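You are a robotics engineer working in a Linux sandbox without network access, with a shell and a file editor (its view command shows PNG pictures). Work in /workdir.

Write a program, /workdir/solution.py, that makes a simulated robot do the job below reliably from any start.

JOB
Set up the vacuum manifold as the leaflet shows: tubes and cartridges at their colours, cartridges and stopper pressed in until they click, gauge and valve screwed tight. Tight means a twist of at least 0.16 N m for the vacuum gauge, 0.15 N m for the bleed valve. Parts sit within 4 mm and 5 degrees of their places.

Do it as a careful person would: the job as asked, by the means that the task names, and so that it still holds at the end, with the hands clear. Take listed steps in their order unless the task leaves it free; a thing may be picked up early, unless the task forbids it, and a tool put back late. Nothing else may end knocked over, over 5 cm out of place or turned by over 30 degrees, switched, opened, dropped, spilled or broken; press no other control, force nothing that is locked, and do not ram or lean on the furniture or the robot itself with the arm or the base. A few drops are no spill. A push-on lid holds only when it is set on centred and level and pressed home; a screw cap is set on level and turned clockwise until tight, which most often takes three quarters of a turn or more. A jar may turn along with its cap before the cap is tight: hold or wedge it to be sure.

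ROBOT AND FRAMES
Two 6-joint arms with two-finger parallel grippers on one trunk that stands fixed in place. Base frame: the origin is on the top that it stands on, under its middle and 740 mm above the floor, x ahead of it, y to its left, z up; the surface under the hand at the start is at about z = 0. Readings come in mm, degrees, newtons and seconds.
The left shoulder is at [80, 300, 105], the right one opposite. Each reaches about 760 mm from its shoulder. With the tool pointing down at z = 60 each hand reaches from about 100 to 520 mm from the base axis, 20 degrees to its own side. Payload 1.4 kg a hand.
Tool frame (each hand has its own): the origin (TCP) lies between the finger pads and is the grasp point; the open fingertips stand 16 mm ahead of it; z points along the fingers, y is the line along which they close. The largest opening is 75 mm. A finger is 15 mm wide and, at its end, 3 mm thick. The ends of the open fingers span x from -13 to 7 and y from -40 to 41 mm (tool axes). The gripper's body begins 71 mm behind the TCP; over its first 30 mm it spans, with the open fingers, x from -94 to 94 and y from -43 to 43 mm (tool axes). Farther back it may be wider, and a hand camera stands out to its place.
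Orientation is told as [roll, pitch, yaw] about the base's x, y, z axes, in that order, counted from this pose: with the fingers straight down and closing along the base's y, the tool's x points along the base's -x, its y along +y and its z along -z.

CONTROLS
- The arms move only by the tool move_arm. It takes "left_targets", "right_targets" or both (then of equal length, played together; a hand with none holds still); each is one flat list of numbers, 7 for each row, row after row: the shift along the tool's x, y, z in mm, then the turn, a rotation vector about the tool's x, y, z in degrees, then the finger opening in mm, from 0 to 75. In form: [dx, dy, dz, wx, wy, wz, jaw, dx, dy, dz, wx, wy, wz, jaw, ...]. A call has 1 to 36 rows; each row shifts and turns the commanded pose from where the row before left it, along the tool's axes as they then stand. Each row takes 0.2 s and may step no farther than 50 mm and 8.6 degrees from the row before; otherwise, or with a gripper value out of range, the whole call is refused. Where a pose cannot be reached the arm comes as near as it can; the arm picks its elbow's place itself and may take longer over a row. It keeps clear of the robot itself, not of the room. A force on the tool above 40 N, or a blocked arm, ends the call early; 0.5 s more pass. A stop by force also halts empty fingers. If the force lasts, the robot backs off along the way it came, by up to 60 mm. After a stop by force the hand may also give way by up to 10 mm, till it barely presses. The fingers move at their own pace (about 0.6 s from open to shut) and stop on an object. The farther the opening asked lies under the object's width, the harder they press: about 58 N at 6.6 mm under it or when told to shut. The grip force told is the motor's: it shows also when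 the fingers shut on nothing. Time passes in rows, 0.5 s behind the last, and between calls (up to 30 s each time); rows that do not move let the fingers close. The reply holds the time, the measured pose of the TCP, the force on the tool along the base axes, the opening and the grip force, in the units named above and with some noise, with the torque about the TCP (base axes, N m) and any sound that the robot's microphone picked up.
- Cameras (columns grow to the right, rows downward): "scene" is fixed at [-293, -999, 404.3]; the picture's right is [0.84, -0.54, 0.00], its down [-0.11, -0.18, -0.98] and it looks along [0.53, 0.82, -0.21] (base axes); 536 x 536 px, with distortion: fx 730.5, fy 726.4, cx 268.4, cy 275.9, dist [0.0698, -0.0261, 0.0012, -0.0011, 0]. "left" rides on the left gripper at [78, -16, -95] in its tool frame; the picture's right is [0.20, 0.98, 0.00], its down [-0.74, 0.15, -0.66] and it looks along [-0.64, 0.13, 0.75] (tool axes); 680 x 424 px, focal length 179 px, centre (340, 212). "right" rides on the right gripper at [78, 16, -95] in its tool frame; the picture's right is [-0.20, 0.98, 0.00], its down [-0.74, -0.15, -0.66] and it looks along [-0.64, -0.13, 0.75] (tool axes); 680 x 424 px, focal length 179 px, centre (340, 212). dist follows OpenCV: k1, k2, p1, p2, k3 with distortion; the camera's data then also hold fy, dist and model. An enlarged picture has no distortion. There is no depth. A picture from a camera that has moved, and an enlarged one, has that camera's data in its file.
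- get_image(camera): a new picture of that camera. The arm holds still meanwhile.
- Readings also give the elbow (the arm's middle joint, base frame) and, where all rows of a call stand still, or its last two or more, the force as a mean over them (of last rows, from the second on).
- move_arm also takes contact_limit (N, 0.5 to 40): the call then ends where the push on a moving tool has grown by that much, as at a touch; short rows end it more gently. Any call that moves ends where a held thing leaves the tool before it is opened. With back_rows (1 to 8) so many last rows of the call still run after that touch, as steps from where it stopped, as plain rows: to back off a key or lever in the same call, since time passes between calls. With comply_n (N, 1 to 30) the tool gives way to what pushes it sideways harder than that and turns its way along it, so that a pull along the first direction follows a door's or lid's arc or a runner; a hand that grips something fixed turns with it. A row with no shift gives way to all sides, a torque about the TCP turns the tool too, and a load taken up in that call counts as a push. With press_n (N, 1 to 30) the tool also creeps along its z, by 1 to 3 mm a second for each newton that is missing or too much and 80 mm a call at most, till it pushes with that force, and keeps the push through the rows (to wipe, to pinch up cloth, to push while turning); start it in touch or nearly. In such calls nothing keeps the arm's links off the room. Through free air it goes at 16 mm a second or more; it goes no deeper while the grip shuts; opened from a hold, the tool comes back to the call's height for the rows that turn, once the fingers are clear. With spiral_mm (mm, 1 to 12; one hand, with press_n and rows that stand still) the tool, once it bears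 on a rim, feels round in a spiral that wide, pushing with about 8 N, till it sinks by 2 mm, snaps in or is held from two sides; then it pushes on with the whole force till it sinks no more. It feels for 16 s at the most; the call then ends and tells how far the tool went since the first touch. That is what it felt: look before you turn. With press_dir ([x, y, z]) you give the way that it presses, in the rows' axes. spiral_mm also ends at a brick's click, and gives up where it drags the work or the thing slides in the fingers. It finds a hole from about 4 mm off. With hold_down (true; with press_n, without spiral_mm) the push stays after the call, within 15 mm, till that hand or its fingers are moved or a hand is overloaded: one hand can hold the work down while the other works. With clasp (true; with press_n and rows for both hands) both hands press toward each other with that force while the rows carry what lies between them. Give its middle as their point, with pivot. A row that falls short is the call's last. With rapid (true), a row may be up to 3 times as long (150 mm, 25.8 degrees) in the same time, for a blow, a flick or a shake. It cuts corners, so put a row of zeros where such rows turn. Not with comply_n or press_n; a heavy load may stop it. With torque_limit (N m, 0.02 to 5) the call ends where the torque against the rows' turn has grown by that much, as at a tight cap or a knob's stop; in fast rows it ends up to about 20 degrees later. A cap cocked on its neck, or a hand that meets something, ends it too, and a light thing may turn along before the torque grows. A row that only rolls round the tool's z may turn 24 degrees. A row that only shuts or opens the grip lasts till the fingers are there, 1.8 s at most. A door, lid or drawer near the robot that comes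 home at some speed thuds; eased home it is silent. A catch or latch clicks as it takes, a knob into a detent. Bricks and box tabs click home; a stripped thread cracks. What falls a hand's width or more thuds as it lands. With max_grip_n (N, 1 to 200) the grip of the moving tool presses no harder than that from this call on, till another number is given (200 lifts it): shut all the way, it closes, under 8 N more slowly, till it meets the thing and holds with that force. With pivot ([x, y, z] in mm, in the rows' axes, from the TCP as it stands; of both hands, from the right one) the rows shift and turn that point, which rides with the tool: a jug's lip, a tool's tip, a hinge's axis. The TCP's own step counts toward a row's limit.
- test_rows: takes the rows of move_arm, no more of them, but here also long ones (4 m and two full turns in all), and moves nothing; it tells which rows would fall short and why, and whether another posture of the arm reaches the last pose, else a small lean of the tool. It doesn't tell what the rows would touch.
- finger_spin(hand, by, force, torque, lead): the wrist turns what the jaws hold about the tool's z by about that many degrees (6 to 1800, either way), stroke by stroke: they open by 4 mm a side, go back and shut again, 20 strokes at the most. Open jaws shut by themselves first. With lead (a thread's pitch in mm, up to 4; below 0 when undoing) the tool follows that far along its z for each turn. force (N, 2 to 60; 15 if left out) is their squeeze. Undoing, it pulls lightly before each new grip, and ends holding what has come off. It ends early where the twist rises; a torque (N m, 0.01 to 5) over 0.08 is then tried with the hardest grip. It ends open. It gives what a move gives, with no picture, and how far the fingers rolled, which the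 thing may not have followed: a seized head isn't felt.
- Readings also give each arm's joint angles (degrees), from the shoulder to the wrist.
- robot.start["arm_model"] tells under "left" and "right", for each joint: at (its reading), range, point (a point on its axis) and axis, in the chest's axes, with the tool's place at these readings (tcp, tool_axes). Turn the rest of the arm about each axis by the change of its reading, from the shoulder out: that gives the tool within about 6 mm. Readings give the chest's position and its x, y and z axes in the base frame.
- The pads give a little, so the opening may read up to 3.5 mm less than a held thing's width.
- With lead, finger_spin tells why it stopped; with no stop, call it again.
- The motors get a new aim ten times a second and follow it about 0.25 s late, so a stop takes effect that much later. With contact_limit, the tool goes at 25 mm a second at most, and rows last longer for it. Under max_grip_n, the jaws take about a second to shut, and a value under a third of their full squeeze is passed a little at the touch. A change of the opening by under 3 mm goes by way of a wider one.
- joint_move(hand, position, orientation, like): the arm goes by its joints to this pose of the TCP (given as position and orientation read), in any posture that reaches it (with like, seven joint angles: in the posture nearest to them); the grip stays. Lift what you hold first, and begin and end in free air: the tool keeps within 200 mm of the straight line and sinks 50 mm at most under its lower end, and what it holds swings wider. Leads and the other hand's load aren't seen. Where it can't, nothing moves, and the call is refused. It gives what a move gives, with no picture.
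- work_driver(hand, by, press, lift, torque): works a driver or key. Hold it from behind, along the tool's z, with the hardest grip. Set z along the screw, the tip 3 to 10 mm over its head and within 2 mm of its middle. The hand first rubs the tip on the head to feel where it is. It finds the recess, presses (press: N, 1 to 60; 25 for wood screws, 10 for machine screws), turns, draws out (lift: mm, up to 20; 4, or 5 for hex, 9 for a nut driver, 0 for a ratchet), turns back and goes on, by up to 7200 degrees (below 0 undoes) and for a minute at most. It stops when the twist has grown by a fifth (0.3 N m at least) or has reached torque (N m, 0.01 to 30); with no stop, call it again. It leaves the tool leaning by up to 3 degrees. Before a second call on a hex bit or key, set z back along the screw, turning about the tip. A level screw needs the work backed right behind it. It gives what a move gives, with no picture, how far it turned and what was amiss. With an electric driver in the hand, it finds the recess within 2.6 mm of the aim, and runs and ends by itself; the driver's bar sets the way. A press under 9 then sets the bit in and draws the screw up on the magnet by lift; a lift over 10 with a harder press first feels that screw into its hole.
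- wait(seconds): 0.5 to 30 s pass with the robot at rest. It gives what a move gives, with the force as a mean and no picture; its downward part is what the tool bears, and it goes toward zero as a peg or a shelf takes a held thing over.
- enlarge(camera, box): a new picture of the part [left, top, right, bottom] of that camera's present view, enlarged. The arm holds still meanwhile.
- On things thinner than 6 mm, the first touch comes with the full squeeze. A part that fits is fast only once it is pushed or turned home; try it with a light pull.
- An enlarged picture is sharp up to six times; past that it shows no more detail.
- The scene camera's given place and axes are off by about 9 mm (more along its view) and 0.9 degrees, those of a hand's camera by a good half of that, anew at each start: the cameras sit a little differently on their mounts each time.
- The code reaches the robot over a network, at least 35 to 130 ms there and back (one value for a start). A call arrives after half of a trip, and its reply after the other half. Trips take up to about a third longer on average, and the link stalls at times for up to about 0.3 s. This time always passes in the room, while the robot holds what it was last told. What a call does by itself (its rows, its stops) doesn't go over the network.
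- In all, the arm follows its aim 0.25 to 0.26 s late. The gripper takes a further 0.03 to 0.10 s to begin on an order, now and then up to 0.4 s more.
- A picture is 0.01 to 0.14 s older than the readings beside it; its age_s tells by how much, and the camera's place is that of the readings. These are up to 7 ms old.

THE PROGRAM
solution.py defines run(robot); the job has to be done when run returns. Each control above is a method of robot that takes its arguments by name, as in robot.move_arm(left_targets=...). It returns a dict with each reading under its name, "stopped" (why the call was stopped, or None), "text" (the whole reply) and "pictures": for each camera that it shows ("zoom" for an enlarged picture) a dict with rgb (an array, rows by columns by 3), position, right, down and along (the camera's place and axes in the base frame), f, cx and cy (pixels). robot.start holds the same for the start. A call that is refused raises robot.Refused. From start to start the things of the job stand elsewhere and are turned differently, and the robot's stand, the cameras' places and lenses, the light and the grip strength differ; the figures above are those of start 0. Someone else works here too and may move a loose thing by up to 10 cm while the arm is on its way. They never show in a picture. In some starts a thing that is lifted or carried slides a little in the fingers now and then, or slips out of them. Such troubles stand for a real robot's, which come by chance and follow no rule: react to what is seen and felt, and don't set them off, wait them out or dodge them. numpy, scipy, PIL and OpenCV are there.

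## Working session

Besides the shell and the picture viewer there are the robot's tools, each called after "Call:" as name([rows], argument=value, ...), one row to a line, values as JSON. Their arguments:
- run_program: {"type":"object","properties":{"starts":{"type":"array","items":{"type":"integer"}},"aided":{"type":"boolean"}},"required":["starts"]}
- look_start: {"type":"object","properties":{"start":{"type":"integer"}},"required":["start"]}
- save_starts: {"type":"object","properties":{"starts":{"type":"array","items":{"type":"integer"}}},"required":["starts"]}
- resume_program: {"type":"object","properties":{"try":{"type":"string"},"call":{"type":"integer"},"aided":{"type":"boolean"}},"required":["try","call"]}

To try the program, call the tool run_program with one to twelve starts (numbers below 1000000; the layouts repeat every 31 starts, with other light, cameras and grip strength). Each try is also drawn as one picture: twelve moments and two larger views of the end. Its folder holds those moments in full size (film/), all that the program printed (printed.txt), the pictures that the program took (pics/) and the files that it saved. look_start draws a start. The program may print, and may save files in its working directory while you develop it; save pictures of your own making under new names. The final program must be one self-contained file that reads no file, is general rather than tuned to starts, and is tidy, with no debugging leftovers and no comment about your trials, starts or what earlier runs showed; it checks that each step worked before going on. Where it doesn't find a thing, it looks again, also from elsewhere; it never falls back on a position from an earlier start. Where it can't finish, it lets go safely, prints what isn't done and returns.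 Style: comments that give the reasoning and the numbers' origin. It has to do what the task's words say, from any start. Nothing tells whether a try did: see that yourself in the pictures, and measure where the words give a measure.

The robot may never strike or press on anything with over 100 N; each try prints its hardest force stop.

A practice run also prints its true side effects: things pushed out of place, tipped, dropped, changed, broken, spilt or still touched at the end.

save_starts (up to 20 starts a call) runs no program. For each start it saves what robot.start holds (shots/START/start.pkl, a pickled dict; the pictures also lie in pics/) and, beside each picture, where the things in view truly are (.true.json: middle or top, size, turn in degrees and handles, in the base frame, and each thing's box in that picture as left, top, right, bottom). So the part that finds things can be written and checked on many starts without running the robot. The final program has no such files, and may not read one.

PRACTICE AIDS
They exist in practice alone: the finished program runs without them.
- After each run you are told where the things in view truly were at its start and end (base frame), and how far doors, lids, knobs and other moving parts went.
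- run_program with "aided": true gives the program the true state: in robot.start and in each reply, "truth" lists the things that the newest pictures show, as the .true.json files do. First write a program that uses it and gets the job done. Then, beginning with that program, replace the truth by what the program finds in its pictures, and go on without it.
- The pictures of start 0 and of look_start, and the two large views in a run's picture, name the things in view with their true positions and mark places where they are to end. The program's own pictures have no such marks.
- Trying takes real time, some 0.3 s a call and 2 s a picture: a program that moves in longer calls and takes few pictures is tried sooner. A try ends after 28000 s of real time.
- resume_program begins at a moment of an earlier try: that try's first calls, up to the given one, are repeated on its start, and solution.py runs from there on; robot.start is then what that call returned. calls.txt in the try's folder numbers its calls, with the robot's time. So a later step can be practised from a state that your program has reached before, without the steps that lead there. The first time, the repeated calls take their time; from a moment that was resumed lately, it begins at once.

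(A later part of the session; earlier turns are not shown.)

```bash
cd /workdir; cat src/c_parts.py src/d_calib.py src/e_room.py
```

```text
# ---------------------------------------------------------------------------------------------
# The things of the job. All sizes were measured on the parts, from enlarged pictures.
# Large things have their origin under their middle, x along their length and the labels at -y.
# Slim parts have it at the tip that goes in first, with z up their axis.

PORTS = vec(-85, -51, -17, 17, 51, 85)  # x of the lid's ports; the rack's holes lie under the first five
PORT_Y = -19.0
TANK_TOP, TANK_FLOOR = 120.0, 8.0
LID_LIP, LID_TOP = 6.0, 18.0
RACK_TOP, RACK_FLOOR = 61.5, 2.5
BLOCK_TOP, STAND_TOP, STAND_FLOOR = 24.0, 36.0, 4.0
STAND_HOLES = vec(-88, -44, 0, 44, 88)
GAUGE_HOLE, VALVE_HOLE = (-76, 24), (76, 24)


def rack_model():
    m = Model(2.5)
    m.box((-100, -41, RACK_TOP - 2.5), (100, 41, RACK_TOP))
    m.box((-97, -41, 16), (97, 41, 18.5), edges=False)
    for lo, hi in ((-100, -97), (97, 100)):
        m.box((lo, -41, 0), (hi, 41, RACK_TOP - 2.5), edges=False)
    for x, y in itertools.product((-100, 100), (-41, 41)):
        m.line((x, y, 0), (x, y, RACK_TOP), 3)
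    m.cone(RACK_TOP, 104.4, 8.65, rims=(1, 1), place=slide(0, 14, 0))
    m.marks = [((x, -34.25, RACK_TOP), colour) for x, colour in zip(PORTS, COLOURS)]
    for x in PORTS[:5]:
        m.ring(slide(x, PORT_Y, 0), RACK_TOP, 8.6)
        m.rectangle(x, -34.25, RACK_TOP, 21.3, 8.4)
    m.bulk = [(slide(0, 0, RACK_TOP / 2), vec(100, 41, RACK_TOP / 2), 0.0), m.bulk[-1]]
    return m


def lid_model():
    m = Model(3.0)
    m.box((-114, -54, LID_LIP), (114, 54, LID_TOP))
    m.box((-25.3, 8.5, LID_TOP), (25.3, 21.5, 43), edges=False)
    m.gap = 1.6
    for x, y, radius in [(x, PORT_Y, 3.3) for x in PORTS] + [GAUGE_HOLE + (5.25,), VALVE_HOLE + (4.2,)]:
        m.ring(slide(x, y, 0), LID_TOP, radius)
    m.gap = 2.2
    m.marks = [((x, -45.1, LID_TOP), colour) for x, colour in zip(PORTS, COLOURS)]
    for x in PORTS[:5]:
        m.rectangle(x, -45.1, LID_TOP, 21.5, 9.3)
    return m


def tank_model():
    """Of the clear tank only the outer contour shows reliably, and that faintly. Its corners are round."""
    m = Model(3.0, faint=1.0)
    for z in (0, TANK_TOP):
        m.rectangle(0, 0, z, 222, 102, trim=10)
    for x, y in itertools.product((-104, 104), (-44, 44)):
        m.cone(0, TANK_TOP, 7, rims=(0, 0), place=slide(x, y, 0), opaque=False)
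    m.contour, m.bulk = [hull(np.vstack(m.pieces))], []
    for s in (1, -1):
        m.box((-111, s * 47.5 - 3.5, 0), (111, s * 47.5 + 3.5, TANK_TOP), edges=False, opaque=False)
        m.box((s * 107.5 - 3.5, -51, 0), (s * 107.5 + 3.5, 51, TANK_TOP), edges=False, opaque=False)
    return m


def block_model():
    """The flat block in which gauge and valve come."""
    m = Model(3.0)
    m.box((-118, -48, 0), (118, 48, BLOCK_TOP))
    m.gap = 1.2
    m.marks = [((x, -28, BLOCK_TOP), "black") for x in range(-100, 101, 40)]
    for (x, y, z), _ in m.marks:
        m.ring(slide(x, y, 0), z, 3.5)
    m.holes = [(-45, 24.3), (45, 24.3)]
    return m


def stand_model():
    """The stand with the tubes in its back row and cartridges in its front row."""
    m = Model(3.0)
    m.box((-108, -44, 0), (108, 44, STAND_TOP))
    m.gap = 1.8
    for x, y in itertools.product(STAND_HOLES, (-24, 24)):
        m.ring(slide(x, y, 0), STAND_TOP, 8.3)
    m.marks = [((x, 24, 88), None) for x in STAND_HOLES]  # the tubes' bands, in any order
    return m


def slim(m, length, rests, patch):
    """rests: the ways in which the part lies, as (tip height, tilt, roll).

    patch: paint, z and area (mm2) of the patch by which it is first spotted.
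    """
    m.length, m.patch = length, patch
    m.rests = [slide(0, 0, z) @ turn(Y, tilt) @ turn(Z, roll) for z, tilt, roll in rests]
    return m


def tube_model(colour):
    m = Model(1.2)
    m.cone(0, 8, 4, 7.9, rims=(0, 0), opaque=False)
    m.cones, m.bowls = [], [(vec(0, 0, 7.9), 7.9)]
    m.cone(8, 74, 7.9, rims=(0, 0), opaque=False)
    m.cone(74, 94, 8.0, paint=colour)
    m.cone(94, 99.4, 7.9, rims=(0, 1), opaque=False)
    return slim(m, 100, [(8, 90, 0)], (colour, 84, 320))


def cartridge_model(colour):
    m = Model(1.0)
    m.cone(0, 1.5, 1.5, 2.1, rims=(1, 0))
    m.cone(1.5, 8, 2.1, rims=(0, 0))
    m.cone(8, 11, 4.8, 7.75, rims=(1, 0))
    m.cone(11, 28, 7.75, rims=(0, 0), paint="white")
    m.cone(28, 48, 7.75, rims=(0, 0))
    m.cone(48, 70, 7.85, paint=colour)
    m.cone(70, 74, 7.75, rims=(0, 0))
    m.cone(74, 76, 10.4, rims=(1, 1))
    return slim(m, 76, [(7.3, 87.6, 0)], (colour, 59, 340))


def stopcock_model():
    """The lever is on the -y end of the cross barrel."""
    m = Model(0.9)
    m.cone(0, 4.7, 1.7, 3.2, rims=(1, 0))
    m.cone(4.7, 19, 3.2, rims=(0, 1), paint="white")
    m.cone(19, 48, 6.52, rims=(1, 0), paint="white")
    m.cone(48, 49, 6.52, 5.5, rims=(0, 1))
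    m.cone(-11, 11, 4.5, place=slide(0, 0, 30) @ turn(X, -90))
    m.box((-1.3, -11, 22.5), (1.3, -7.2, 42), edges=False)
    m.spots([(0, -9.3, z) for z in (23.5, 36, 37.5, 39, 40.5)], (0, 0, 0), "orange", 1)
    return slim(m, 49, [(6.5, 90, roll) for roll in (-10, 10, 170, 190)], ("white", 30, 480))


def stopper_model():
    m = Model(0.9, layer="dark")
    m.cone(0, 4.7, 1.7, 3.2, rims=(1, 0))
    m.cone(4.7, 19, 3.2, rims=(0, 0), paint="black")
    m.cone(19, 40, 7.4, paint="black")
    m.spots(corners((-4, -4, 40), (4, 4, 40)), Z, "black", 1)
    return slim(m, 40, [(7.4, 90, 0)], ("black", 26, 460))


def valve_model():
    m = Model(1.0, layer="brass")
    m.cone(0, 1.8, 3.0, 3.9, rims=(1, 0))
    m.cone(1.8, 10, 3.9, rims=(0, 0))
    m.cone(10, 25, 7.0, rims=(1, 0), paint="yellow")
    m.cone(25, 42, 12.9, paint="yellow")
    m.cone(42, 61.5, 4.3, rims=(0, 1), paint="yellow")
    m.spots(corners((-7, -7, 42), (7, 7, 42)), Z, "yellow", 3)
    return slim(m, 61.5, [(12.9, 90, 0)], ("yellow", 32, 800))


def gauge_model():
    m = Model(1.2)
    m.cone(0, 1.8, 4.0, 4.95, rims=(1, 0))
    m.cone(1.8, 10, 4.95, rims=(0, 0))
    m.cone(10, 30, 7.6, rims=(0, 0))
    m.cone(30, 32, 19, 21, rims=(1, 1))
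    m.cone(32, 52, 21, rims=(0, 1))
    m.cone(52, 54, 21, 19, rims=(0, 1))
    return slim(m, 54, [(21, 90, 0), (54, 180, 0)], ("black", 42, 1200))


def finger_model(side):
    """Outline of the fully open fingers, in the frame of the nominal camera."""
    m, back = Model(0.8), inv(nominal_camera(side))
    for s in (1, -1):
        inner = [(5, 0, 16.5), (-4, 0, 16.5)], [(-8.5, 0, 13), (-19.4, 0, 0), (-26.7, 0, -11), (-34.8, 0, -22)]
        outer = [(7, 2.5, 12), (6.8, 6.55, -10)], [(7.6, 8.3, -17), (8.1, 17.4, -40)]
        tip = [(6.3, 0.2, 15.5), (6.3, 2.2, 15.5)]
        for chain in (*inner, *outer, tip):
            m.gap = 0.25 if chain is tip else 0.8
            ends = put(back, [(x, s * (37.5 + y), z) for x, y, z in chain])
            for a, b in zip(ends, ends[1:]):
                m.line(a, b, 0.3)
    return m


# A finger is a wedge: at each z it reaches from x = 7 back to the given x, with the given thickness.
FINGER = [(16, -5, 2.7), (-5, -24, 6), (-14, -32, 7.5), (-22, -42, 11), (-30, -62, 15), (-38, -96, 19), (-56, -96, 22)]
PALM = (-96, -43, -100), (8, 43, -55)


def hand_pieces(opening):
    """Corners of the convex pieces that the gripper is made of, in the tool frame."""
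    pieces = [np.array([(x, s * (opening / 2 + y), z) for z, back, thick in FINGER[a:b]
                        for x in (7, back) for y in (0, thick)], float)
              for s in (1, -1) for a, b in ((0, 3), (2, 5), (4, 7))]
    return pieces + [corners(*PALM), corners((-75, -30, -200), (-13, 30, -100))]
# ---------------------------------------------------------------------------------------------
# Calibration. The readings come from the motors, so the cameras truly lie up to a centimetre and
# some degrees off. The error is modelled per arm as: an offset of each joint, a give of each
# joint under the arm's weight, a shift and tilt of the base and a shift and turn of the camera.

JOINT_OFFSETS, GIVE, BASE, MOUNT, ARM_TERMS = slice(0, 6), slice(6, 10), slice(10, 15), slice(15, 21), 21
# Expected values and spreads; the gives (degrees per N m, joints 2 to 5) were measured on the arm.
ARM_MEAN = np.r_[np.zeros(6), 0.05, 0.05, 0.26, 0.53, np.zeros(11)]
ARM_SPREAD = np.r_[1.5, 1.5, 1.5, 1.5, 1.5, 2.5, 0.03, 0.03, 0.06, 0.1, 6, 6, 5, np.radians([0.8, 0.8]),
                   sigmas(5, 5, 6, 0.5, 0.5, 0.5)]
# Mass (kg) of each link from the upper arm on, and its middle in the link's frame.
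MASSES = [(1.47, (0, 0, 132)), (0.98, (122, 0, 30)), (0.47, (59, 0, 35)), (0.40, (15, 0, 0)), (0.75, (81, 0, -6))]
ARM_NOISE = sigmas(0.3, 0.3, 0.3, 0.05, 0.05, 0.05)  # what this model leaves unexplained at the camera


def weight_torques(side, frames):
    """Torque (N m) of the arm's weight about each joint."""
    torques = np.zeros(frames[0].shape[:-2] + (6,))
    for j, axis in enumerate(joint_axes(side)):
        for k, (mass, middle) in enumerate(MASSES, 1):
            if k >= j:
                lever = put(frames[k], middle) - frames[j][..., :3, 3]
                torques[..., j] += mass * 9.81e-3 * (np.cross(lever, -Z) * (frames[j][..., :3, :3] @ axis)).sum(-1)
    return torques


def correction(side, terms, q, slopes=False):
    """The motion that takes the hand from where it is read to where it is.

    With slopes, also its derivatives by the first 15 terms, as small motions in the base frame.
    """
    frames = links(side, q)
    torques = weight_torques(side, frames)
    offsets = terms[JOINT_OFFSETS] + np.r_[0, terms[GIVE], 0] * torques
    offsets[..., 4:] += 0.06 * np.tanh(torques[..., 4:] / 0.03)  # backlash of the two small motors
    foot = slide(arm_base(side) * (1, 1, 0))
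    base = foot @ exp6(np.r_[terms[BASE], 0]) @ inv(foot)
    true = [base @ f for f in links(side, q + offsets)]
    motion = true[6] @ inv(frames[6])
    if not slopes:
        return motion
    joints = np.stack([adjoint(f)[..., 3:] @ np.radians(a) for f, a in zip(true, joint_axes(side))], -1)
    standing = np.broadcast_to(adjoint(foot)[:, :5], joints.shape[:-1] + (5,))
    return motion, np.concatenate([joints, joints[..., 1:5] * torques[..., None, 1:5], standing], -1)


class Calibration:
    """Least-squares estimate of both arms' errors and of where the landmarks stand."""

    def __init__(self):
        self.terms = {1: ARM_MEAN.copy(), -1: ARM_MEAN.copy()}
        self.places, self.heights, self.sightings = [], [], []

    def camera(self, side, q, read):
        terms = self.terms[side]
        return correction(side, terms, q) @ read @ exp6(terms[MOUNT])

    def landmark(self, pose, z):
        """Registers a thing that stands upright at about the height z; returns its number."""
        self.places.append(levelled(pose, z))
        self.heights.append(z)
        return len(self.places) - 1

    def add(self, shot, number, fit):
        seen = inv(shot.cam) @ fit.pose
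        spread = adjoint(inv(seen)) * ARM_NOISE
        weight = np.linalg.inv(np.linalg.cholesky(np.linalg.inv(fit.information) + spread @ spread.T))
        self.sightings.append((shot.side, shot.q, shot.read, number, seen, weight))

    def solve(self, rounds=3):
        """Returns each sighting's remaining error in standard deviations. Large ones count less."""
        sides, qs, reads, numbers, seen, weights = map(np.array, zip(*self.sightings))
        count = 2 * ARM_TERMS + 4 * len(self.places)
        errors = np.zeros(len(sides))
        for step in range(rounds):
            places = np.array(self.places)[numbers]
            rows, gaps = np.zeros((len(sides), 6, count)), np.zeros((len(sides), 6))
            for first, side in ((0, 1), (ARM_TERMS, -1)):
                mine = np.flatnonzero(sides == side)
                if len(mine):
                    motion, slopes = correction(side, self.terms[side], qs[mine], slopes=True)
                    camera = motion @ reads[mine] @ exp6(self.terms[side][MOUNT])
                    gaps[mine] = log6(inv(camera @ seen[mine]) @ places[mine])
                    rows[mine, :, first:first + ARM_TERMS] = adjoint(inv(places[mine])) @ np.concatenate(
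                        [slopes, adjoint(camera)], -1)
            for k, axis in enumerate((0, 1, 2, 5)):
                rows[np.arange(len(sides)), axis, 2 * ARM_TERMS + 4 * numbers + k] = -1
            rows, gaps = (weights @ rows).reshape(-1, count), (weights @ gaps[..., None]).ravel()
            # A landmark is free on the table; its height is known to about half a millimetre.
            spread = np.r_[ARM_SPREAD, ARM_SPREAD, np.tile((100, 100, 0.5, 1), len(self.places))]
            away = np.concatenate([self.terms[1] - ARM_MEAN, self.terms[-1] - ARM_MEAN]
                                  + [(0, 0, p[2, 3] - z, 0) for p, z in zip(self.places, self.heights)])
            for _ in range(3):
                trusted = rows.T * np.repeat(1 / (1 + (errors / 5) ** 2), 6)
                x = np.linalg.solve(trusted @ rows + np.diag(spread ** -2), trusted @ gaps - away / spread ** 2)
                errors = norm((gaps - rows @ x).reshape(-1, 6), axis=1)
            self.terms[1] += x[:ARM_TERMS]
            self.terms[-1] += x[ARM_TERMS:2 * ARM_TERMS]
            for i, (dx, dy, dz, spin) in enumerate(x[2 * ARM_TERMS:].reshape(-1, 4)):
                self.places[i] = self.places[i] @ upright(dx, dy, dz, math.degrees(spin))
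        return errors
# ---------------------------------------------------------------------------------------------
# What is in the way, and paths around it

FAR = 40.0  # clearances beyond this are not told apart
CELL = 6.0  # of the map of the table
GRID = np.stack(np.meshgrid(np.arange(-120, 850, CELL), np.arange(-900, 1250, CELL), indexing="ij"), -1)
LEVELS = vec(0, 10, 20, 32, 45, 60, 80, 100, 130, 165, 200, 240, 280, 330)

# The arm as balls (link, centre, radius); link 6 is the tool.
ARM_BALLS = ([(1, (0, 0, z), 36) for z in (110, 160, 210)] + [(2, (0, 0, 0), 44), (2, (40, 0, 50), 40)]
             + [(2, (x, 0, 60), 31) for x in (90, 130, 170, 210)] + [(3, (0, 0, 0), 38), (3, (70, 0, 40), 40)])
HAND_BALLS = ([((x, y, z), 15) for x in (-82, -56, -30, -5) for y in (-29, 0, 29) for z in (-69, -88)]
              + [((-44, 0, z), 33) for z in (-115, -142, -170)])


class Thing:
    def __init__(self, kind, model, pose, colour=None):
        self.kind, self.model, self.pose, self.colour = kind, model, pose, colour
        self.name = f"{colour} {kind}" if colour else kind
        self.landmark = None  # its number in the calibration, while it stands still
        self.seat = None  # the thing in which it stands, and how deep
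        self.depth = 0.0
        self.done = False

    def bulk(self):
        return [(self.pose @ place, half, radius) for place, half, radius in self.model.bulk]


def shell(model):
    """Points all over a model, for its clearance while it is carried."""
    points = []
    for place, half, radius in model.bulk:
        if radius:
            a = np.arange(8) * np.pi / 4
            around = np.c_[np.cos(a), np.sin(a)] * radius
        else:
            xs, ys = (np.linspace(-h, h, 2 + int(h / 11)) for h in half[:2])
            around = [(x, y) for x in xs for y in ys if abs(x) == half[0] or abs(y) == half[1]]
        points.append(put(place, [(x, y, z) for x, y in around
                                  for z in np.linspace(-half[2], half[2], 2 + int(half[2] / 10))]))
    return np.vstack(points)


def hand_balls(side, opening):
    """The hand as points with radii, in the tool frame; the fingers are sampled finely."""
    zs, backs, thicks = np.array(FINGER[::-1], float).T
    balls = list(HAND_BALLS)
    for z, s in itertools.product((16, 10, 3, -5, -14, -22, -30, -38, -52), (1, -1)):
        back, thick = np.interp(z, zs, backs), np.interp(z, zs, thicks)
        for x in np.linspace(7, back, min(6, 2 + int((7 - back) / 9))):
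            balls += [((x, s * (opening / 2 + y), z), 0) for y in ((0, thick) if x in (7, back) else (thick,))]
    lens = vec(81, -16.5 * side, -106)
    balls += [(lens, 19)] + [(lens + t * (vec(-10, 0, -120) - lens), 10) for t in (0.3, 0.55, 0.8)]
    return np.array([b[0] for b in balls], float), np.array([b[1] for b in balls], float)


def arm_bulk(side, q, opening):
    """An arm as an obstacle."""
    frames = links(side, q)
    boxes = [(1, (-38, -38, -30), (38, 38, 300)), (2, (-40, -38, -40), (270, 38, 95)),
             (3, (-35, -36, -36), (112, 36, 80)), (6, *PALM), (6, (-77, -33, -200), (-11, 33, -100)),
             (6, (-10, -16.5 * side - 16, -126), (98, -16.5 * side + 16, -90))]
    for s, ((z1, _, _), (z0, back, thick)) in itertools.product((1, -1), zip(FINGER, FINGER[1:])):
        y0, y1 = sorted((s * opening / 2, s * (opening / 2 + thick)))
        boxes.append((6, (back, y0, z0), (7, y1, z1)))
    return [(frames[k] @ slide((vec(*lo) + hi) / 2), (vec(*hi) - lo) / 2, 0.0) for k, lo, hi in boxes]


# The arms' columns and the camera mast between them.
TRUNK = [(slide(66, y, 75), vec(48, 48, 75), 48.0) for y in (300, -300)] + [(slide(-10, 0, 300), vec(62, 62, 300), 62.0)]
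FEET = [(slide(59, y, 0), vec(38, 101, 5), 0.0) for y in (300, -300)]  # the plates that the columns stand on


def bulk_distance(points, radii, bulk):
    """Distance from each ball to the nearest of the rounded boxes, up to FAR."""
    out = np.full(len(points), FAR)
    columns = np.ascontiguousarray(points.T)
    lo, hi, pad = columns.min(1), columns.max(1), FAR / 2 + radii.max()
    for place, half, radius in bulk:
        middle, extent = place[:3, 3], abs(place[:3, :3]) @ half + pad
        if (middle + extent < lo).any() or (middle - extent > hi).any():
            continue
        near = np.flatnonzero(abs(columns[1] - middle[1]) < extent[1])
        near = near[(abs(columns[0, near] - middle[0]) < extent[0]) & (abs(columns[2, near] - middle[2]) < extent[2])]
        x, y, z = (abs((points[near] - middle) @ place[:3, :3]) - half + (radius, radius, 0)).T
        flat = np.hypot(np.maximum(x, 0), np.maximum(y, 0)) + np.minimum(np.maximum(x, y), 0) - radius
        gap = np.hypot(np.maximum(flat, 0), np.maximum(z, 0)) + np.minimum(np.maximum(flat, z), 0)
        out[near] = np.minimum(out[near], gap - radii[near])
    return out


def silhouette(shot, pieces, grow):
    """Mask of where convex pieces (corners in the base frame) appear in a picture."""
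    mask = np.zeros(shot.rgb.shape[:2], "u1")
    for piece in pieces:
        local = put(inv(shot.cam), piece)
        front, behind = local[local[:, 2] > 15], local[local[:, 2] <= 15]
        if len(front):
            t = (front[:, None, 2:] - 15) / (front[:, None, 2:] - behind[:, 2:])
            cut = (front[:, None] + t * (behind - front[:, None])).reshape(-1, 3)
            cv2.fillConvexPoly(mask, cv2.convexHull(np.rint(shot.pixels(np.vstack([front, cut]))).astype("i")), 1)
    return cv2.dilate(mask, np.ones((2 * grow + 1,) * 2, "u1")) > 0


class Room:
    """The known things, the walls, and a map of whatever else stands on the table."""

    def __init__(self):
        self.things = []
        self.floor = np.zeros(GRID.shape[:2], bool)  # where the bare table has been seen
        self.walls = self.clutter = None
        self.heights = np.zeros(GRID.shape[:2])

    def of_kind(self, kind, colour=None):
        return [t for t in self.things if t.kind == kind and colour in (None, t.colour)]

    def one(self, kind):
        return next(iter(self.of_kind(kind)), None)

    def chart(self, shots):
        """Carves the map: a place is free if the table is seen through it from anywhere.

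        It is taken if it shows something unknown in every picture that has it in view.
        """
        cells = GRID.reshape(-1, 2)
        votes = np.zeros((3, len(LEVELS), len(cells)), "u1")
        known = [put(t.pose, p) for t in self.things if t.kind != "tank" for p in t.model.pieces]
        for shot in shots:
            covered = shot.robot | silhouette(shot, known, int(2 + shot.f / 90))
            state = np.where(covered, 0, np.where(shot.mask("bare"), 1, 3 - shot.mask("table"))).astype("u1")
            back = inv(shot.cam).astype("f")
            flat = cells.astype("f") @ back[:3, :2].T + back[:3, 3]
            for k, z in enumerate(LEVELS):
                local = flat + z * back[:3, 2]
                uv = shot.pixels(local)
                seen = np.flatnonzero(shot.inside(uv) & (local[:, 2] > 20) & (local[:, 2] < 750)
                                      & (norm(local, axis=1) < 3.5 * (shot.cam[2, 3] - z)))
                votes[:, k, seen] += shot.sample(state, uv[seen]) == vec(1, 2, 3)[:, None]
            shot.cache.clear()
        free, uneven, foreign = votes.reshape((3, -1) + GRID.shape[:2])
        taken = uneven + foreign
        self.floor = ndimage.binary_opening((free[0] > 0) & (free[0] >= taken[0]), iterations=2)
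        # The walls lie beyond the table; behind its front edge, where the robot stands, is open air.
        home = [(-450, -440), (-450, 440), (430, -440), (430, 440)]
        self.walls = hull(np.vstack([cv2.convexHull(GRID[self.floor].astype("f"))[:, 0], home]))
        solid = (free == 0) & (taken > 0)
        solid[0] = (taken[0] > free[0]) & (GRID[..., 0] > 130)
        # Of a shiny cup only the mouth differs from the table: what is under such a place counts as taken.
        patches = ndimage.label(ndimage.binary_opening(((free + uneven == 0) & (foreign > 1))[6], np.ones((3, 3))))[0]
        mouths = (np.bincount(patches.ravel()) < 90)[patches]
        solid[:7] |= ndimage.binary_dilation(mouths, iterations=2) & ndimage.binary_dilation(solid[0], iterations=4)
        solid[4:] |= (free[4:] == 0) & solid[3]
        self.heights = np.r_[0, LEVELS[1:], 400][np.cumprod(solid, 0).sum(0)]
        self.heights = ndimage.grey_opening(self.heights, 2)
        self.fill_clutter()

    def fill_clutter(self):
        """Distance to the clutter from each voxel. Stubs under 25 mm next to known things are their shadows."""
        points = np.c_[GRID.reshape(-1, 2), np.full(GRID[..., 0].size, 6.0)]
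        gap = bulk_distance(points, np.zeros(len(points)), [b for t in self.things for b in t.bulk()])
        gap = gap.reshape(self.heights.shape)
        self.heights[(gap < 9) | ((gap < 20) & (self.heights < 25))] = 0
        empty = np.arange(CELL / 2, 400, CELL) > self.heights[..., None]
        self.clutter = np.minimum(np.stack([ndimage.distance_transform_edt(e) * CELL if not e.all() else e * 99.0
                                            for e in np.moveaxis(empty, 2, 0)], 2), 99).astype("f")
        for k in range(1, self.clutter.shape[2]):
            self.clutter[..., k] = np.minimum(self.clutter[..., k], self.clutter[..., k - 1] + 0.8 * CELL)

    def open_at(self, point):
        """Whether a point is over the table and not inside tall clutter."""
        cell = np.clip(np.rint((point[:2] - GRID[0, 0]) / CELL).astype(int), 0, vec(*GRID.shape[:2]).astype(int) - 1)
        return (self.walls[:, :2] @ point[:2] + self.walls[:, 2]).max() < 0 and self.heights[tuple(cell)] < 100

    def distance(self, points, radii, ignore=(), extra=(), table=True):
        """Clearance of each ball. The fingers may come close to the flat table, so it counts as 7 mm farther."""
        bulk = [b for t in self.things if t not in ignore for b in t.bulk()] + list(extra)
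        out = np.minimum(bulk_distance(points, radii, bulk), points[:, 2] - radii + 7 if table else FAR)
        if self.walls is not None:
            index = np.rint((points - (*GRID[0, 0], CELL / 2)) / CELL).astype(int)
            gap = self.clutter[tuple(np.clip(index, 0, np.array(self.clutter.shape) - 1).T)] - CELL / 2
            out = np.minimum(out, gap - radii)
            outer = np.flatnonzero((abs(points[:, 1]) > 350) | (points[:, 0] > 350))
            gap = -(points[outer, :2] @ self.walls[:, :2].T + self.walls[:, 2]).max(1)
            out[outer] = np.minimum(out[outer], gap - radii[outer])
        return out
```

```bash
cd /workdir; cat src/f_arm.py src/h_plan.py
```

```text
# ---------------------------------------------------------------------------------------------
# An arm: its readings, its pictures and its moves

PARK = vec(-10, -30, 95, 70, 90, 0)  # drawn in and high, over the robot's own foot
JOINT_REACH = vec(6, 6, 6, 4.5, 3.5, 2.5)  # about how many mm the hand moves for a degree of each joint
ROOMY = 20.0  # clearance on the way: the arm trails its command and cuts corners by about 10 mm
OVERHEAD = 112.0  # a loose thing may be where it was not seen; the tallest, a tube in its stand, has 104 mm


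class Trouble(Exception):
    """A step did not go as it should."""


class Lost(Trouble):
    """The thing that is being worked with is not where it should be."""


class Arm:
    def __init__(self, robot, name, room, calibration):
        self.robot, self.name, self.room, self.calibration = robot, name, room, calibration
        self.side, self.other = (1 if name == "left" else -1), None
        self.take(robot.start)
        self.command, self.bias, self.jaw = self.read, EYE, min(75.0, self.width)
        self.aside = PARK  # where it waits while the other arm works
        self.held = self.grip = self.point = None  # the thing in the hand; its pose and where it is held (tool frame)
        self.mount = self.eye = nominal_camera(self.side)  # the camera's pose in the tool frame: as told, as measured
        self.random = np.random.default_rng(0)
        # The gripper's grey body fills the bottom of each picture and tells the camera's colour cast.
        grey = robot.start["pictures"][name]["rgb"][340:415, 305:375].reshape(-1, 3).mean(0) + 1
        self.gains = grey.mean() / grey

    def take(self, reply):
        angles = Rotation.from_euler("xyz", reply[self.name + "_orientation"], degrees=True)
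        self.read = frame(angles.as_matrix(), reply[self.name + "_position"]) @ TOOL_DOWN
        self.q = np.delete(reply[self.name + "_joint angles"], 2)
        self.width, self.heard = reply[self.name + "_width"], reply["text"]
        self.force, self.torque = (np.array(reply[self.name + k]) for k in ("_contact_force", "_ft_torque"))

    @property
    def tip(self):
        """From the tool frame that the readings go by to that of the real fingers."""
        return self.mount @ exp6(self.calibration.terms[self.side][MOUNT]) @ inv(self.eye)

    @property
    def tool(self):
        """Where the fingers truly are."""
        return correction(self.side, self.calibration.terms[self.side], self.q) @ self.read @ self.tip

    @property
    def posture(self):
        """The joint angles that truly go with that pose."""
        q = inverse(self.side, self.tool)
        return self.q if np.isnan(q).any() else q

    def as_read(self, poses):
        """What the readings will be when the fingers are at these poses."""
        read = wanted = poses @ inv(self.tip)
        for _ in range(2):
            q = inverse(self.side, read)
            q = np.where(np.isnan(q), vec(0, 70, 16, 40, 90, 0), q)
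            read = inv(correction(self.side, self.calibration.terms[self.side], q)) @ wanted
        return read

    # Pictures

    def develop(self, picture):
        shot = Shot(picture, self.gains)
        shot.side, shot.q = self.side, self.q
        shot.read[:3, 3] = put(self.read, self.mount[:3, 3])  # the place that comes with it is a little off
        shot.screens = [hull(put(inv(self.eye), piece)) for piece in hand_pieces(self.width)]
        shot.cam = self.calibration.camera(self.side, shot.q, shot.read)
        self.log(shot, picture)  #dbg
        return shot

    def robot_mask(self, shot):
        """Where the robot itself shows in a picture."""
        bulk = TRUNK + arm_bulk(self.side, self.q, 0)[:2] + arm_bulk(-self.side, self.other.q, 0)[:6]
        pieces = [put(self.tool, piece) for piece in hand_pieces(self.width + 4)]
        pieces.append(put(self.tool, corners((-96, -50, -110), (14, 50, -50))))
        return silhouette(shot, pieces + [put(place, corners(-half, half)) for place, half, _ in bulk],
                          int(shot.f / 25))

    def picture(self, box=None):
        if box is None:
            return self.develop(self.robot.get_image(camera=self.name)["pictures"][self.name])
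        return self.develop(self.robot.enlarge(camera=self.name, box=[int(v) for v in box])["pictures"]["zoom"])

    def pixels(self, points):
        """Where points fall in the plain picture, and which are in front of the camera."""
        local = put(inv(self.tool @ self.eye), points)
        return (340, 212) + 179.3 * local[:, :2] / np.maximum(local[:, 2:], 1), local[:, 2] > 20

    def zoom(self, points, slack=8.0):
        """The largest picture, up to 4 px a mm, that holds the points with some mm of slack around them."""
        points = np.asarray(points, float)
        least = max(1 / 6, 179.3 / 4 / max(60, np.median(put(inv(self.tool @ self.eye), points)[:, 2])))
        uv, ahead = self.pixels((points[:, None] + slack * np.vstack([np.eye(3), -np.eye(3)])).reshape(-1, 3))
        uv = np.clip(uv[ahead] if ahead.any() else uv, 0, (680, 424))
        full = vec(680, 424)
        size = np.floor(full * np.clip((np.ptp(uv, axis=0) / full).max(), least, 1))
        corner = np.clip(np.rint((uv.min(0) + uv.max(0) - size) / 2), 0, full - size)
        return self.picture([*corner, *(corner + size)])

    def find_fingers(self):
        """Measures where the camera sits relative to the open fingers. Returns whether it worked."""
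        shot, model = self.picture((204, 127, 476, 297)), finger_model(self.side)
        shot.cam, shot.screens = EYE, []
        tries = sorted((shifted(model, shot, slide(0, 0, z), 55) for z in range(-18, 19, 3)), key=lambda t: -t[0])
        fit = max((refine(model, [shot], pose, EYE, sigmas(6, 6, 7, 0.2, 0.2, 0.3)) for _, pose in tries[:3]),
                  key=lambda f: f.good)
        say(self.name, "fingers", round(fit.good, 2), fit.pose[:3, 3].round(1))  #dbg
        if fit.good > 0.75:
            self.eye = nominal_camera(self.side) @ inv(fit.pose)
        return fit.good > 0.75

    # Clearance and paths

    def clearance(self, poses, opening, load=None, ignore=(), q=None, alone=False):
        """Least clearance of the arm at each tool pose, with load: points that it carries.

        Alone, it reckons with the other arm standing aside.
        """
        q = np.nan_to_num(inverse(self.side, poses)) if q is None else q
        frames = links(self.side, q)
        points, radii = hand_balls(self.side, opening)
        if load is not None:
            points, radii = np.vstack([points, load]), np.r_[radii, np.zeros(len(load))]
        hand = put(poses, points)
        own = bulk_distance((hand @ frames[1][:, :3, :3] + inv(frames[1])[:, None, :3, 3]).reshape(-1, 3),
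                            np.tile(radii, len(q)), [(slide(0, 0, 140), vec(34, 34, 140), 34.0)])
        arm = np.stack([put(frames[k], centre) for k, centre, _ in ARM_BALLS], 1)
        radii = np.r_[radii, [r for _, _, r in ARM_BALLS]]
        other = self.other.aside if alone else self.other.posture
        extra = TRUNK + FEET + arm_bulk(-self.side, other, self.other.width)
        gaps = self.room.distance(np.concatenate([hand, arm], 1).reshape(-1, 3), np.tile(radii, len(q)),
                                  (self.held, *ignore), extra).reshape(len(q), -1)
        gaps[:, -len(ARM_BALLS)] += 2 * ROOMY  # the upper arm starts at its own column
        return np.minimum(gaps.min(1), own.reshape(len(q), -1).min(1) + 5)

    def lowest(self, poses, opening, load=None):
        """Height of the lowest point of the hand and its load."""
        points, radii = hand_balls(self.side, opening)
        low = (put(poses, points)[..., 2] - radii).min(-1)
        return low if load is None else np.minimum(low, put(poses, load)[..., 2].min(-1))

    @property
    def load(self):
        return None if self.held is None else put(self.grip, shell(self.held.model))

    def route(self, goal):
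        """Joint angles of a clear way to the goal, by a search among raised and random postures."""
        start, load = self.posture, self.load

        def length(a, b):
            return norm((a - b) * JOINT_REACH, axis=-1)

        def room_at(q):
            poses = forward(self.side, q)
            gaps = self.clearance(poses, self.width, load, q=q)
            if self.held is not None and self.held.kind in ("rack", "lid"):  # carried about level
                gaps[(poses @ self.grip)[:, 2, 2] < 0.85] = -1
            return np.c_[gaps, self.lowest(poses, self.width, load)]

        ends = room_at(np.array([start, goal]))
        ends -= np.c_[(1.5, 1.5), 1.5 + 0.12 * ends[:, 1]]

        def free(q, roomy):
            """Near the ends of the way there may be as little room as at the ends themselves."""
            near = [end + np.outer(length(q, at), (0.12, 0.25)) for end, at in zip(ends, (start, goal))]
            return (room_at(q) >= np.minimum(np.minimum(*near), (roomy, OVERHEAD * roomy / ROOMY))).all(1)

        def clear(a, b, roomy):
            return free(np.linspace(a, b, 3 + int(length(a, b) / 14)), roomy).all()

        if clear(start, goal, ROOMY):
            return np.array([start, goal])
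        for roomy, count in ((ROOMY, 60), (ROOMY, 200), (0.6 * ROOMY, 300)):
            nodes = self.postures(start, goal, count)
            nodes = np.vstack([start, goal, nodes[free(nodes, roomy)]])
            cost = length(nodes[:, None], nodes) + 40
            heap, reached, checks = [(0.0, 0.0, 0, 0)], {}, 0
            while heap and 1 not in reached and checks < 5 * count:
                _, spent, node, parent = heapq.heappop(heap)
                checks += node not in reached
                if node not in reached and (node == 0 or clear(nodes[parent], nodes[node], roomy)):
                    reached[node] = parent
                    for k in {1, *np.argsort(cost[node])[:25]} - set(reached):
                        heapq.heappush(heap, (spent + cost[node, k] + 1.6 * cost[k, 1] * (k != 1),
                                              spent + cost[node, k], k, node))
            if 1 in reached:
                path = [1]
                while path[-1]:
                    path.append(reached[path[-1]])
                return nodes[path[::-1]]
        raise Trouble(f"the {self.name} arm has no clear way")

    def postures(self, start, goal, count):
        """Postures on the way between two, with the hand raised, drawn in and tilted by random amounts."""
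        r = self.random.uniform(size=(6, 3 * count))
        share = np.clip(r[0] * 2 - 0.5, 0, 1)[:, None]
        poses = forward(self.side, start + share * (goal - start))
        out = unit((poses[:, :3, 3] - arm_base(self.side)) * (1, 1, 0))
        poses[:, :3, 3] += r[1, :, None] * (260 * r[2, :, None] * Z - 170 * (r[3, :, None] - 0.25) * out)
        tilt = np.cross(out, Z) * np.radians(55 * r[1] * (r[4] - 0.3))[:, None]
        poses[:, :3, :3] = Rotation.from_rotvec(tilt).as_matrix() @ poses[:, :3, :3]
        q = inverse(self.side, poses)
        q[r[5] < 0.15] = (PARK + self.random.normal(size=q.shape) * (35, 15, 15, 15, 25, 40))[r[5] < 0.15]
        return q[margin(q) > 4][:count]

    # Moves

    def send(self, commands, **options):
        """Plays commanded poses as rows. Returns the reply of the last call."""
        commands = np.asarray(commands)
        steps = log6(inv(np.concatenate([[self.command], commands[:-1]])) @ commands)
        rows = np.c_[steps[:, :3], np.degrees(steps[:, 3:]), np.full(len(steps), self.jaw)]
        for first in range(0, len(rows), 36):
            reply = self.robot.move_arm(**{self.name + "_targets": rows[first:first + 36].ravel().tolist()}, **options)
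            self.take(reply)
            self.other.take(reply)
            self.command = commands[:first + 36][-1]
            self.note(reply, options)  #dbg
            gap, twist = distance(self.command, self.read)
            if reply["stopped"] or "press_n" in options or gap > 25 or twist > 12:
                self.command, self.bias = self.read, EYE
                break
        if self.held is not None:
            self.held.pose = self.tool @ self.grip
            if "left the tool" in (reply["stopped"] or "") or self.width < 3:
                raise Lost(f"the {self.held.name} slipped out of the fingers")
        return reply

    def follow(self, poses, speed, still=0, **options):
        """Runs along closely spaced true poses at up to speed mm a row, easing in and out."""
        commands = np.concatenate([[self.command], self.as_read(poses) @ self.bias])
        gap, twist = distance(commands[:-1], commands[1:])
        course = np.r_[0, np.cumsum(np.maximum(gap / speed, twist / min(7.0, speed / 3)) + 1e-9)]
        marks = [0.0]
        while marks[-1] < course[-1]:
            ease = 0.35 + 0.6 * min(marks[-1], course[-1] - marks[-1]) if speed > 10 else 1
            marks.append(marks[-1] + min(1, ease))
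        at = np.interp(vec(*marks[1:]) * course[-1] / marks[-1], course, np.arange(len(course)))
        i = np.minimum(at.astype(int), len(commands) - 2)
        rows = commands[i] @ exp6(log6(inv(commands[i]) @ commands[i + 1]) * (at - i)[:, None])
        return self.send(list(rows) + [rows[-1]] * still, **options)

    def line(self, goal, speed=12.0, **options):
        """Straight to a true pose."""
        start = self.tool
        return self.follow(between(start, goal, 1 + int(distance(start, goal)[0] / 25)), speed, **options)

    def travel(self, goal):
        """To a true pose or to joint angles, around everything."""
        q = goal if goal.ndim == 1 else inverse(self.side, goal)
        if margin(q) < 0:
            raise Trouble(f"the {self.name} arm cannot reach there")
        for _ in range(3):
            path = self.route(q)
            self.bias = EYE
            dense = np.vstack([np.linspace(a, b, 2 + int(abs(a - b).max() / 2))[1:] for a, b in zip(path, path[1:])])
            reply = self.follow(forward(self.side, dense), 40.0, still=2)
            if distance(self.command, self.read)[0] > 3:  # after pressing, the command is not known exactly
                say("   command off", log6(inv(self.command) @ self.read)[:3])  #dbg
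                self.command = self.read
            if not reply["stopped"] and distance(self.tool, forward(self.side, q))[0] < 20:
                return
        raise Trouble(f"the {self.name} arm was stopped on its way: {reply['stopped']}")

    def step(self, pose):
        """A short move to a true pose. Returns by how much the held thing's tip, or the tool, misses its place."""
        aim = self.as_read(pose) @ self.bias
        gap, twist = distance(self.command, aim)
        reply = self.send(between(self.command, aim, 1 + int(max(gap / 6, twist / 3))))
        if reply["stopped"]:
            raise Trouble(f"the {self.name} arm was stopped: {reply['stopped']}")
        tip = np.zeros(3) if self.held is None else self.grip[:3, 3]
        say("      step", put(self.tool, tip) - put(pose, tip))  #dbg
        return put(self.tool, tip) - put(pose, tip)

    def creep(self, poses):
        """Steps through true poses in free air. Returns the last miss.

        Friction makes the tool lag by up to 3 mm, but steadily while it goes one way: each step makes
        up for the lag that the steps before have shown.
        """
        for k, pose in enumerate(poses):
            miss = self.step(pose)
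            if norm(miss) > (8 if k < 2 else 3.5):
                raise Trouble(f"something holds the {self.name} hand back")
            self.bias = exp6(0.8 * log6(inv(self.tool) @ pose)) @ self.bias
        return miss

    def jaws(self, opening, **options):
        self.jaw = float(np.clip(opening, 0, 75))
        return self.send([self.command] * 3, **options)

    def press(self, force, rows=5, **options):
        """Pushes straight down with that force."""
        return self.send([self.command] * rows, press_n=force, press_dir=(-self.tool[2, :3]).tolist(), **options)
# ---------------------------------------------------------------------------------------------
# Choosing grips, and places to set a thing down where no single grip serves both ends

STANDOFF = 40.0  # the fingers come and go along their own axis from so far
LIFT = 14.0  # a thing is lifted so far clear of where it rested
ANY_SPIN = np.arange(0, 360, 10)


class Grip:
    """A way to hold a thing: its pose in the tool frame.

    The fingers close on the point at; slant is the angle between them and the thing's downward
    axis, positive with its tip on the camera's side. The point lies ahead of the TCP by ahead or,
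    for a thing that lies on the table, so that the fingertips pass its axis by bite.
    """

    def __init__(self, at, width, slant, cost, spin=0, ahead=None, bite=None, gap=4.5):
        if bite is not None:
            sine, cosine = abs(math.sin(math.radians(slant))), abs(math.cos(math.radians(slant)))
            ahead = (16 * sine + 6 * cosine - bite) / sine
        self.point = vec(1, 0, ahead)
        self.pose = slide(self.point) @ turn(Y, slant + 180) @ turn(Z, spin) @ slide(-vec(*at))
        self.width, self.opening, self.slant, self.cost = width, min(75.0, width + 2 * gap), slant, cost


def grips_for(kind):
    """Steep grips cost least, since with them the camera looks down on the work."""
    def standing(z, width, slants, ahead=6, cost=0.0, spin=0):
        return [Grip((0, 0, z), width, a, cost + abs(a) / 40, spin, ahead) for a in slants]

    def lying(z, width, height):
        return [Grip((0, 0, z), width, a, 1.0, bite=min(height - 1.8, 10))
                for a in (62, 68, 75, 83, 92, 103, 115, 127, 138, -42, -50, -60, -70, -80, -92, -105, -117)]

    steep = np.arange(-30, 53, 7.5)
    if kind == "rack":
        return [Grip((0, 14, 90), 17.3, a, abs(a) / 40, spin, ahead=4, gap=8)
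                for a in (-15, 0, 10, 20, 30, 40, 50) for spin in range(0, 360, 15)]
    if kind == "lid":  # across its fin or, less firmly, by the fin's ends
        return [Grip((0, 15, 31), 50.6 if spin % 180 else 13, a, abs(a) / 40 + (spin % 180 > 0), spin, ahead=6, gap=9)
                for a in steep for spin in (0, 90, 180, 270)]
    if kind == "tube":
        return standing(90, 15.8, steep, 8) + lying(84, 15.8, 8)
    if kind == "cartridge":  # by its flange, or by the barrel with the fingers clear of the flange
        return standing(75, 20.8, steep, 8) + lying(38, 15.5, 8.5)
    if kind == "stopcock":  # by the ends of its cross barrel
        return standing(33, 22, steep, 8) + lying(30, 22, 6.5)
    if kind == "stopper":
        return standing(32, 14.8, steep, 8) + lying(30, 14.8, 7.4)
    if kind == "valve":
        return standing(34, 25.8, steep) + lying(33.5, 25.8, 12.9)
    return standing(42, 42, steep) + lying(42, 42, 21) + standing(42, 42, range(128, 233, 13), 9, -3)


GRIPS = {kind: grips_for(kind) for kind in ("rack", "lid", "tube", "cartridge", "stopcock", "stopper", "valve", "gauge")}
SQUEEZE = {"tube": 20, "cartridge": 30}  # N; all else takes the full squeeze


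class Place:
    """Where a thing rests or could rest: in a seat, so deep. It may as well be spun about its axis by any of spins."""

    def __init__(self, pose, seat=None, depth=0.0, spins=(0,), cost=0.0, steepest=999):
        self.pose, self.seat, self.depth, self.cost, self.steepest = pose, seat, depth, cost, steepest
        self.final = False
        self.spins = np.array(spins)

    def poses(self):
        return self.pose @ turn(Z, self.spins)


def resting(thing, pose, seat=None, depth=0.0, cost=0.0):
    """The place with the spins that make no difference to a grip. A stopcock rolls into line between the pads."""
    spins = {"rack": (0,), "lid": (0,), "stopcock": (0, 180)}.get(thing.kind, ANY_SPIN)
    if thing.kind not in LANDMARKS and abs(pose[2, 2]) < 0.8:  # counted from straight above
        pose = pose @ turn(Z, heading(pose[2, :2]))
        spins = np.add.outer((0, 180), (0, -8, 8, -16, 16, -25, 25)).ravel()
    return Place(pose, seat, depth, spins, cost)


def stages(tools, depth):
    """The poses that the hand goes through at a place: at it, drawn back, lifted."""
    return np.stack([tools, tools @ slide(0, 0, -STANDOFF), slide(0, 0, depth + LIFT) @ tools,
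                     tools @ slide(0, 0, -STANDOFF / 2), slide(0, 0, (depth + LIFT) / 2) @ tools])


def rate(arm, thing, place, grips, careful=True):
    """Cost of each grip at a place, with each spin; infinite where the arm cannot take it."""
    tools = place.poses() @ inv(np.array([g.pose for g in grips]))[:, None]
    costs = np.full(tools.shape[:2], np.inf)
    allowed = vec(*[abs(g.slant) <= place.steepest for g in grips])[:, None] * (tools[..., 2, 2] < 0.1) > 0
    if allowed.any():
        spare = margin(inverse(arm.side, stages(tools[allowed], place.depth)[:3 if careful else 1])).min(0)
        costs[allowed] = np.where(spare > 3, np.maximum(16 - spare, 0) / 8, np.inf) + 4 * tools[allowed][:, 2, 1] ** 2
    for opening in {g.opening for g in grips} if careful else ():
        some = np.isfinite(costs) & (vec(*[g.opening for g in grips]) == opening)[:, None]
        costs[some] += np.where(arm.lowest(tools[some], opening) > 0.3, 0, np.inf)
        some &= np.isfinite(costs)
        if some.any():
            gaps = arm.clearance(stages(tools[some], place.depth).reshape(-1, 4, 4), opening,
                                 ignore=(thing,), alone=True).reshape(5, -1).min(0)
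            costs[some] += np.where(gaps > 1.2, np.maximum(8 - gaps, 0) ** 2 / 12, np.inf)
    # Held at a flat angle over a hole, a thing would have the camera below the hole's rim.
    flat = [max(min(abs(g.slant), 95) - 62, 0) ** 2 / 80 * (place.seat is not None) for g in grips]
    return costs + place.cost + (vec(*[g.cost / 2 for g in grips]) + flat)[:, None]


def stopovers(thing, room, holes, random):
    """Free holes, and places on the bare table with room around them."""
    places = [resting(thing, pose, seat, depth) for seat, pose, depth in holes
              if all(t is thing or norm(t.pose[:3, 3] - pose[:3, 3]) > 12 for t in room.things)]
    rests = [EYE] if thing.kind in LANDMARKS else [slide(-thing.model.length / 2, 0, 0) @ thing.model.rests[0]]
    spots = np.c_[random.uniform((90, -450), (520, 850), (2500, 2)), np.zeros(2500)]
    spots[:800] = (thing.pose[:3, 3] + random.normal(size=(800, 3)) * 40) * (1, 1, 0)
    poses = slide(spots) @ turn(Z, random.uniform(0, 360, len(spots))) @ rests[0]
    points = shell(thing.model)
    points = points[put(rests[0], points)[:, 2] < 25][::2]
    world = (put(poses, points) * (1, 1, 0) + 9 * Z).reshape(-1, 3)
    gaps = room.distance(world, np.zeros(len(world)), (thing,), TRUNK + FEET, table=False).reshape(len(poses), -1).min(1)
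    roomy = np.flatnonzero(gaps > (9 if thing.kind in LANDMARKS else 22))
    # A round part may roll once it is laid down, so a hole is better for it.
    return places + [resting(thing, poses[k], cost=1.5 + max(0, 20 - gaps[k]) / 10 + 3 * (thing.kind == "tube"))
                     for k in random.permutation(roomy)[:200]]


def plan(arms, thing, goals, find_stopovers):
    """The cheapest chain of carries to one of the goals. Returns (cost, arm, grip, tool pose, next place)."""
    grips = GRIPS[thing.kind]
    places = [resting(thing, thing.pose, thing.seat, thing.depth)] + goals

    def rated(place, careful):
        return np.concatenate([rate(arm, thing, place, grips, careful) for arm in arms])

    tables = [rated(place, True) for place in places]
    costs, checked = np.array([t.min(1) for t in tables]), set(range(len(places)))
    ends = slice(1, len(places))
    if (costs[0] + costs[ends]).min() > 6.5 and np.isfinite(costs[0]).any():
        places += find_stopovers()
        costs = np.array([*costs, *(rated(place, False).min(1) for place in places[len(costs):])])
    while True:
        # Backward from the goals: what the rest costs with each grip in hand, then from each place.
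        rest, nexts = np.full(len(places), np.inf), []
        rest[ends] = 0
        for _ in range(3):
            onward = (costs + rest[:, None]).min(0)
            grip = (costs + onward).argmin(1)
            nexts.insert(0, (grip, (costs + rest[:, None]).argmin(0)[grip]))
            total = (costs + onward).min(1)
            rest = total + 3.0  # each further carry is a further chance to fail
            rest[ends] = 0
        if not np.isfinite(total[0]):
            raise Trouble(f"no grip takes the {thing.name} to its place")
        chain = [0]
        for _, place in nexts:
            if not 0 < chain[-1] < ends.stop:
                chain.append(place[chain[-1]])
        if set(chain) <= checked:
            break
        for k in set(chain) - checked:
            costs[k] = rated(places[k], True).min(1)
            checked.add(k)
    first = nexts[0][0][0]
    grip = grips[first % len(grips)]
    say("plan", thing.name, round(total[0], 1), "hops", len(chain) - 1, arms[first // len(grips)].name, "slant", grip.slant, "w", grip.width)  #dbg
    return (total[0], arms[first // len(grips)], grip,
            places[0].poses()[tables[0][first].argmin()] @ inv(grip.pose), places[chain[1]])
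```

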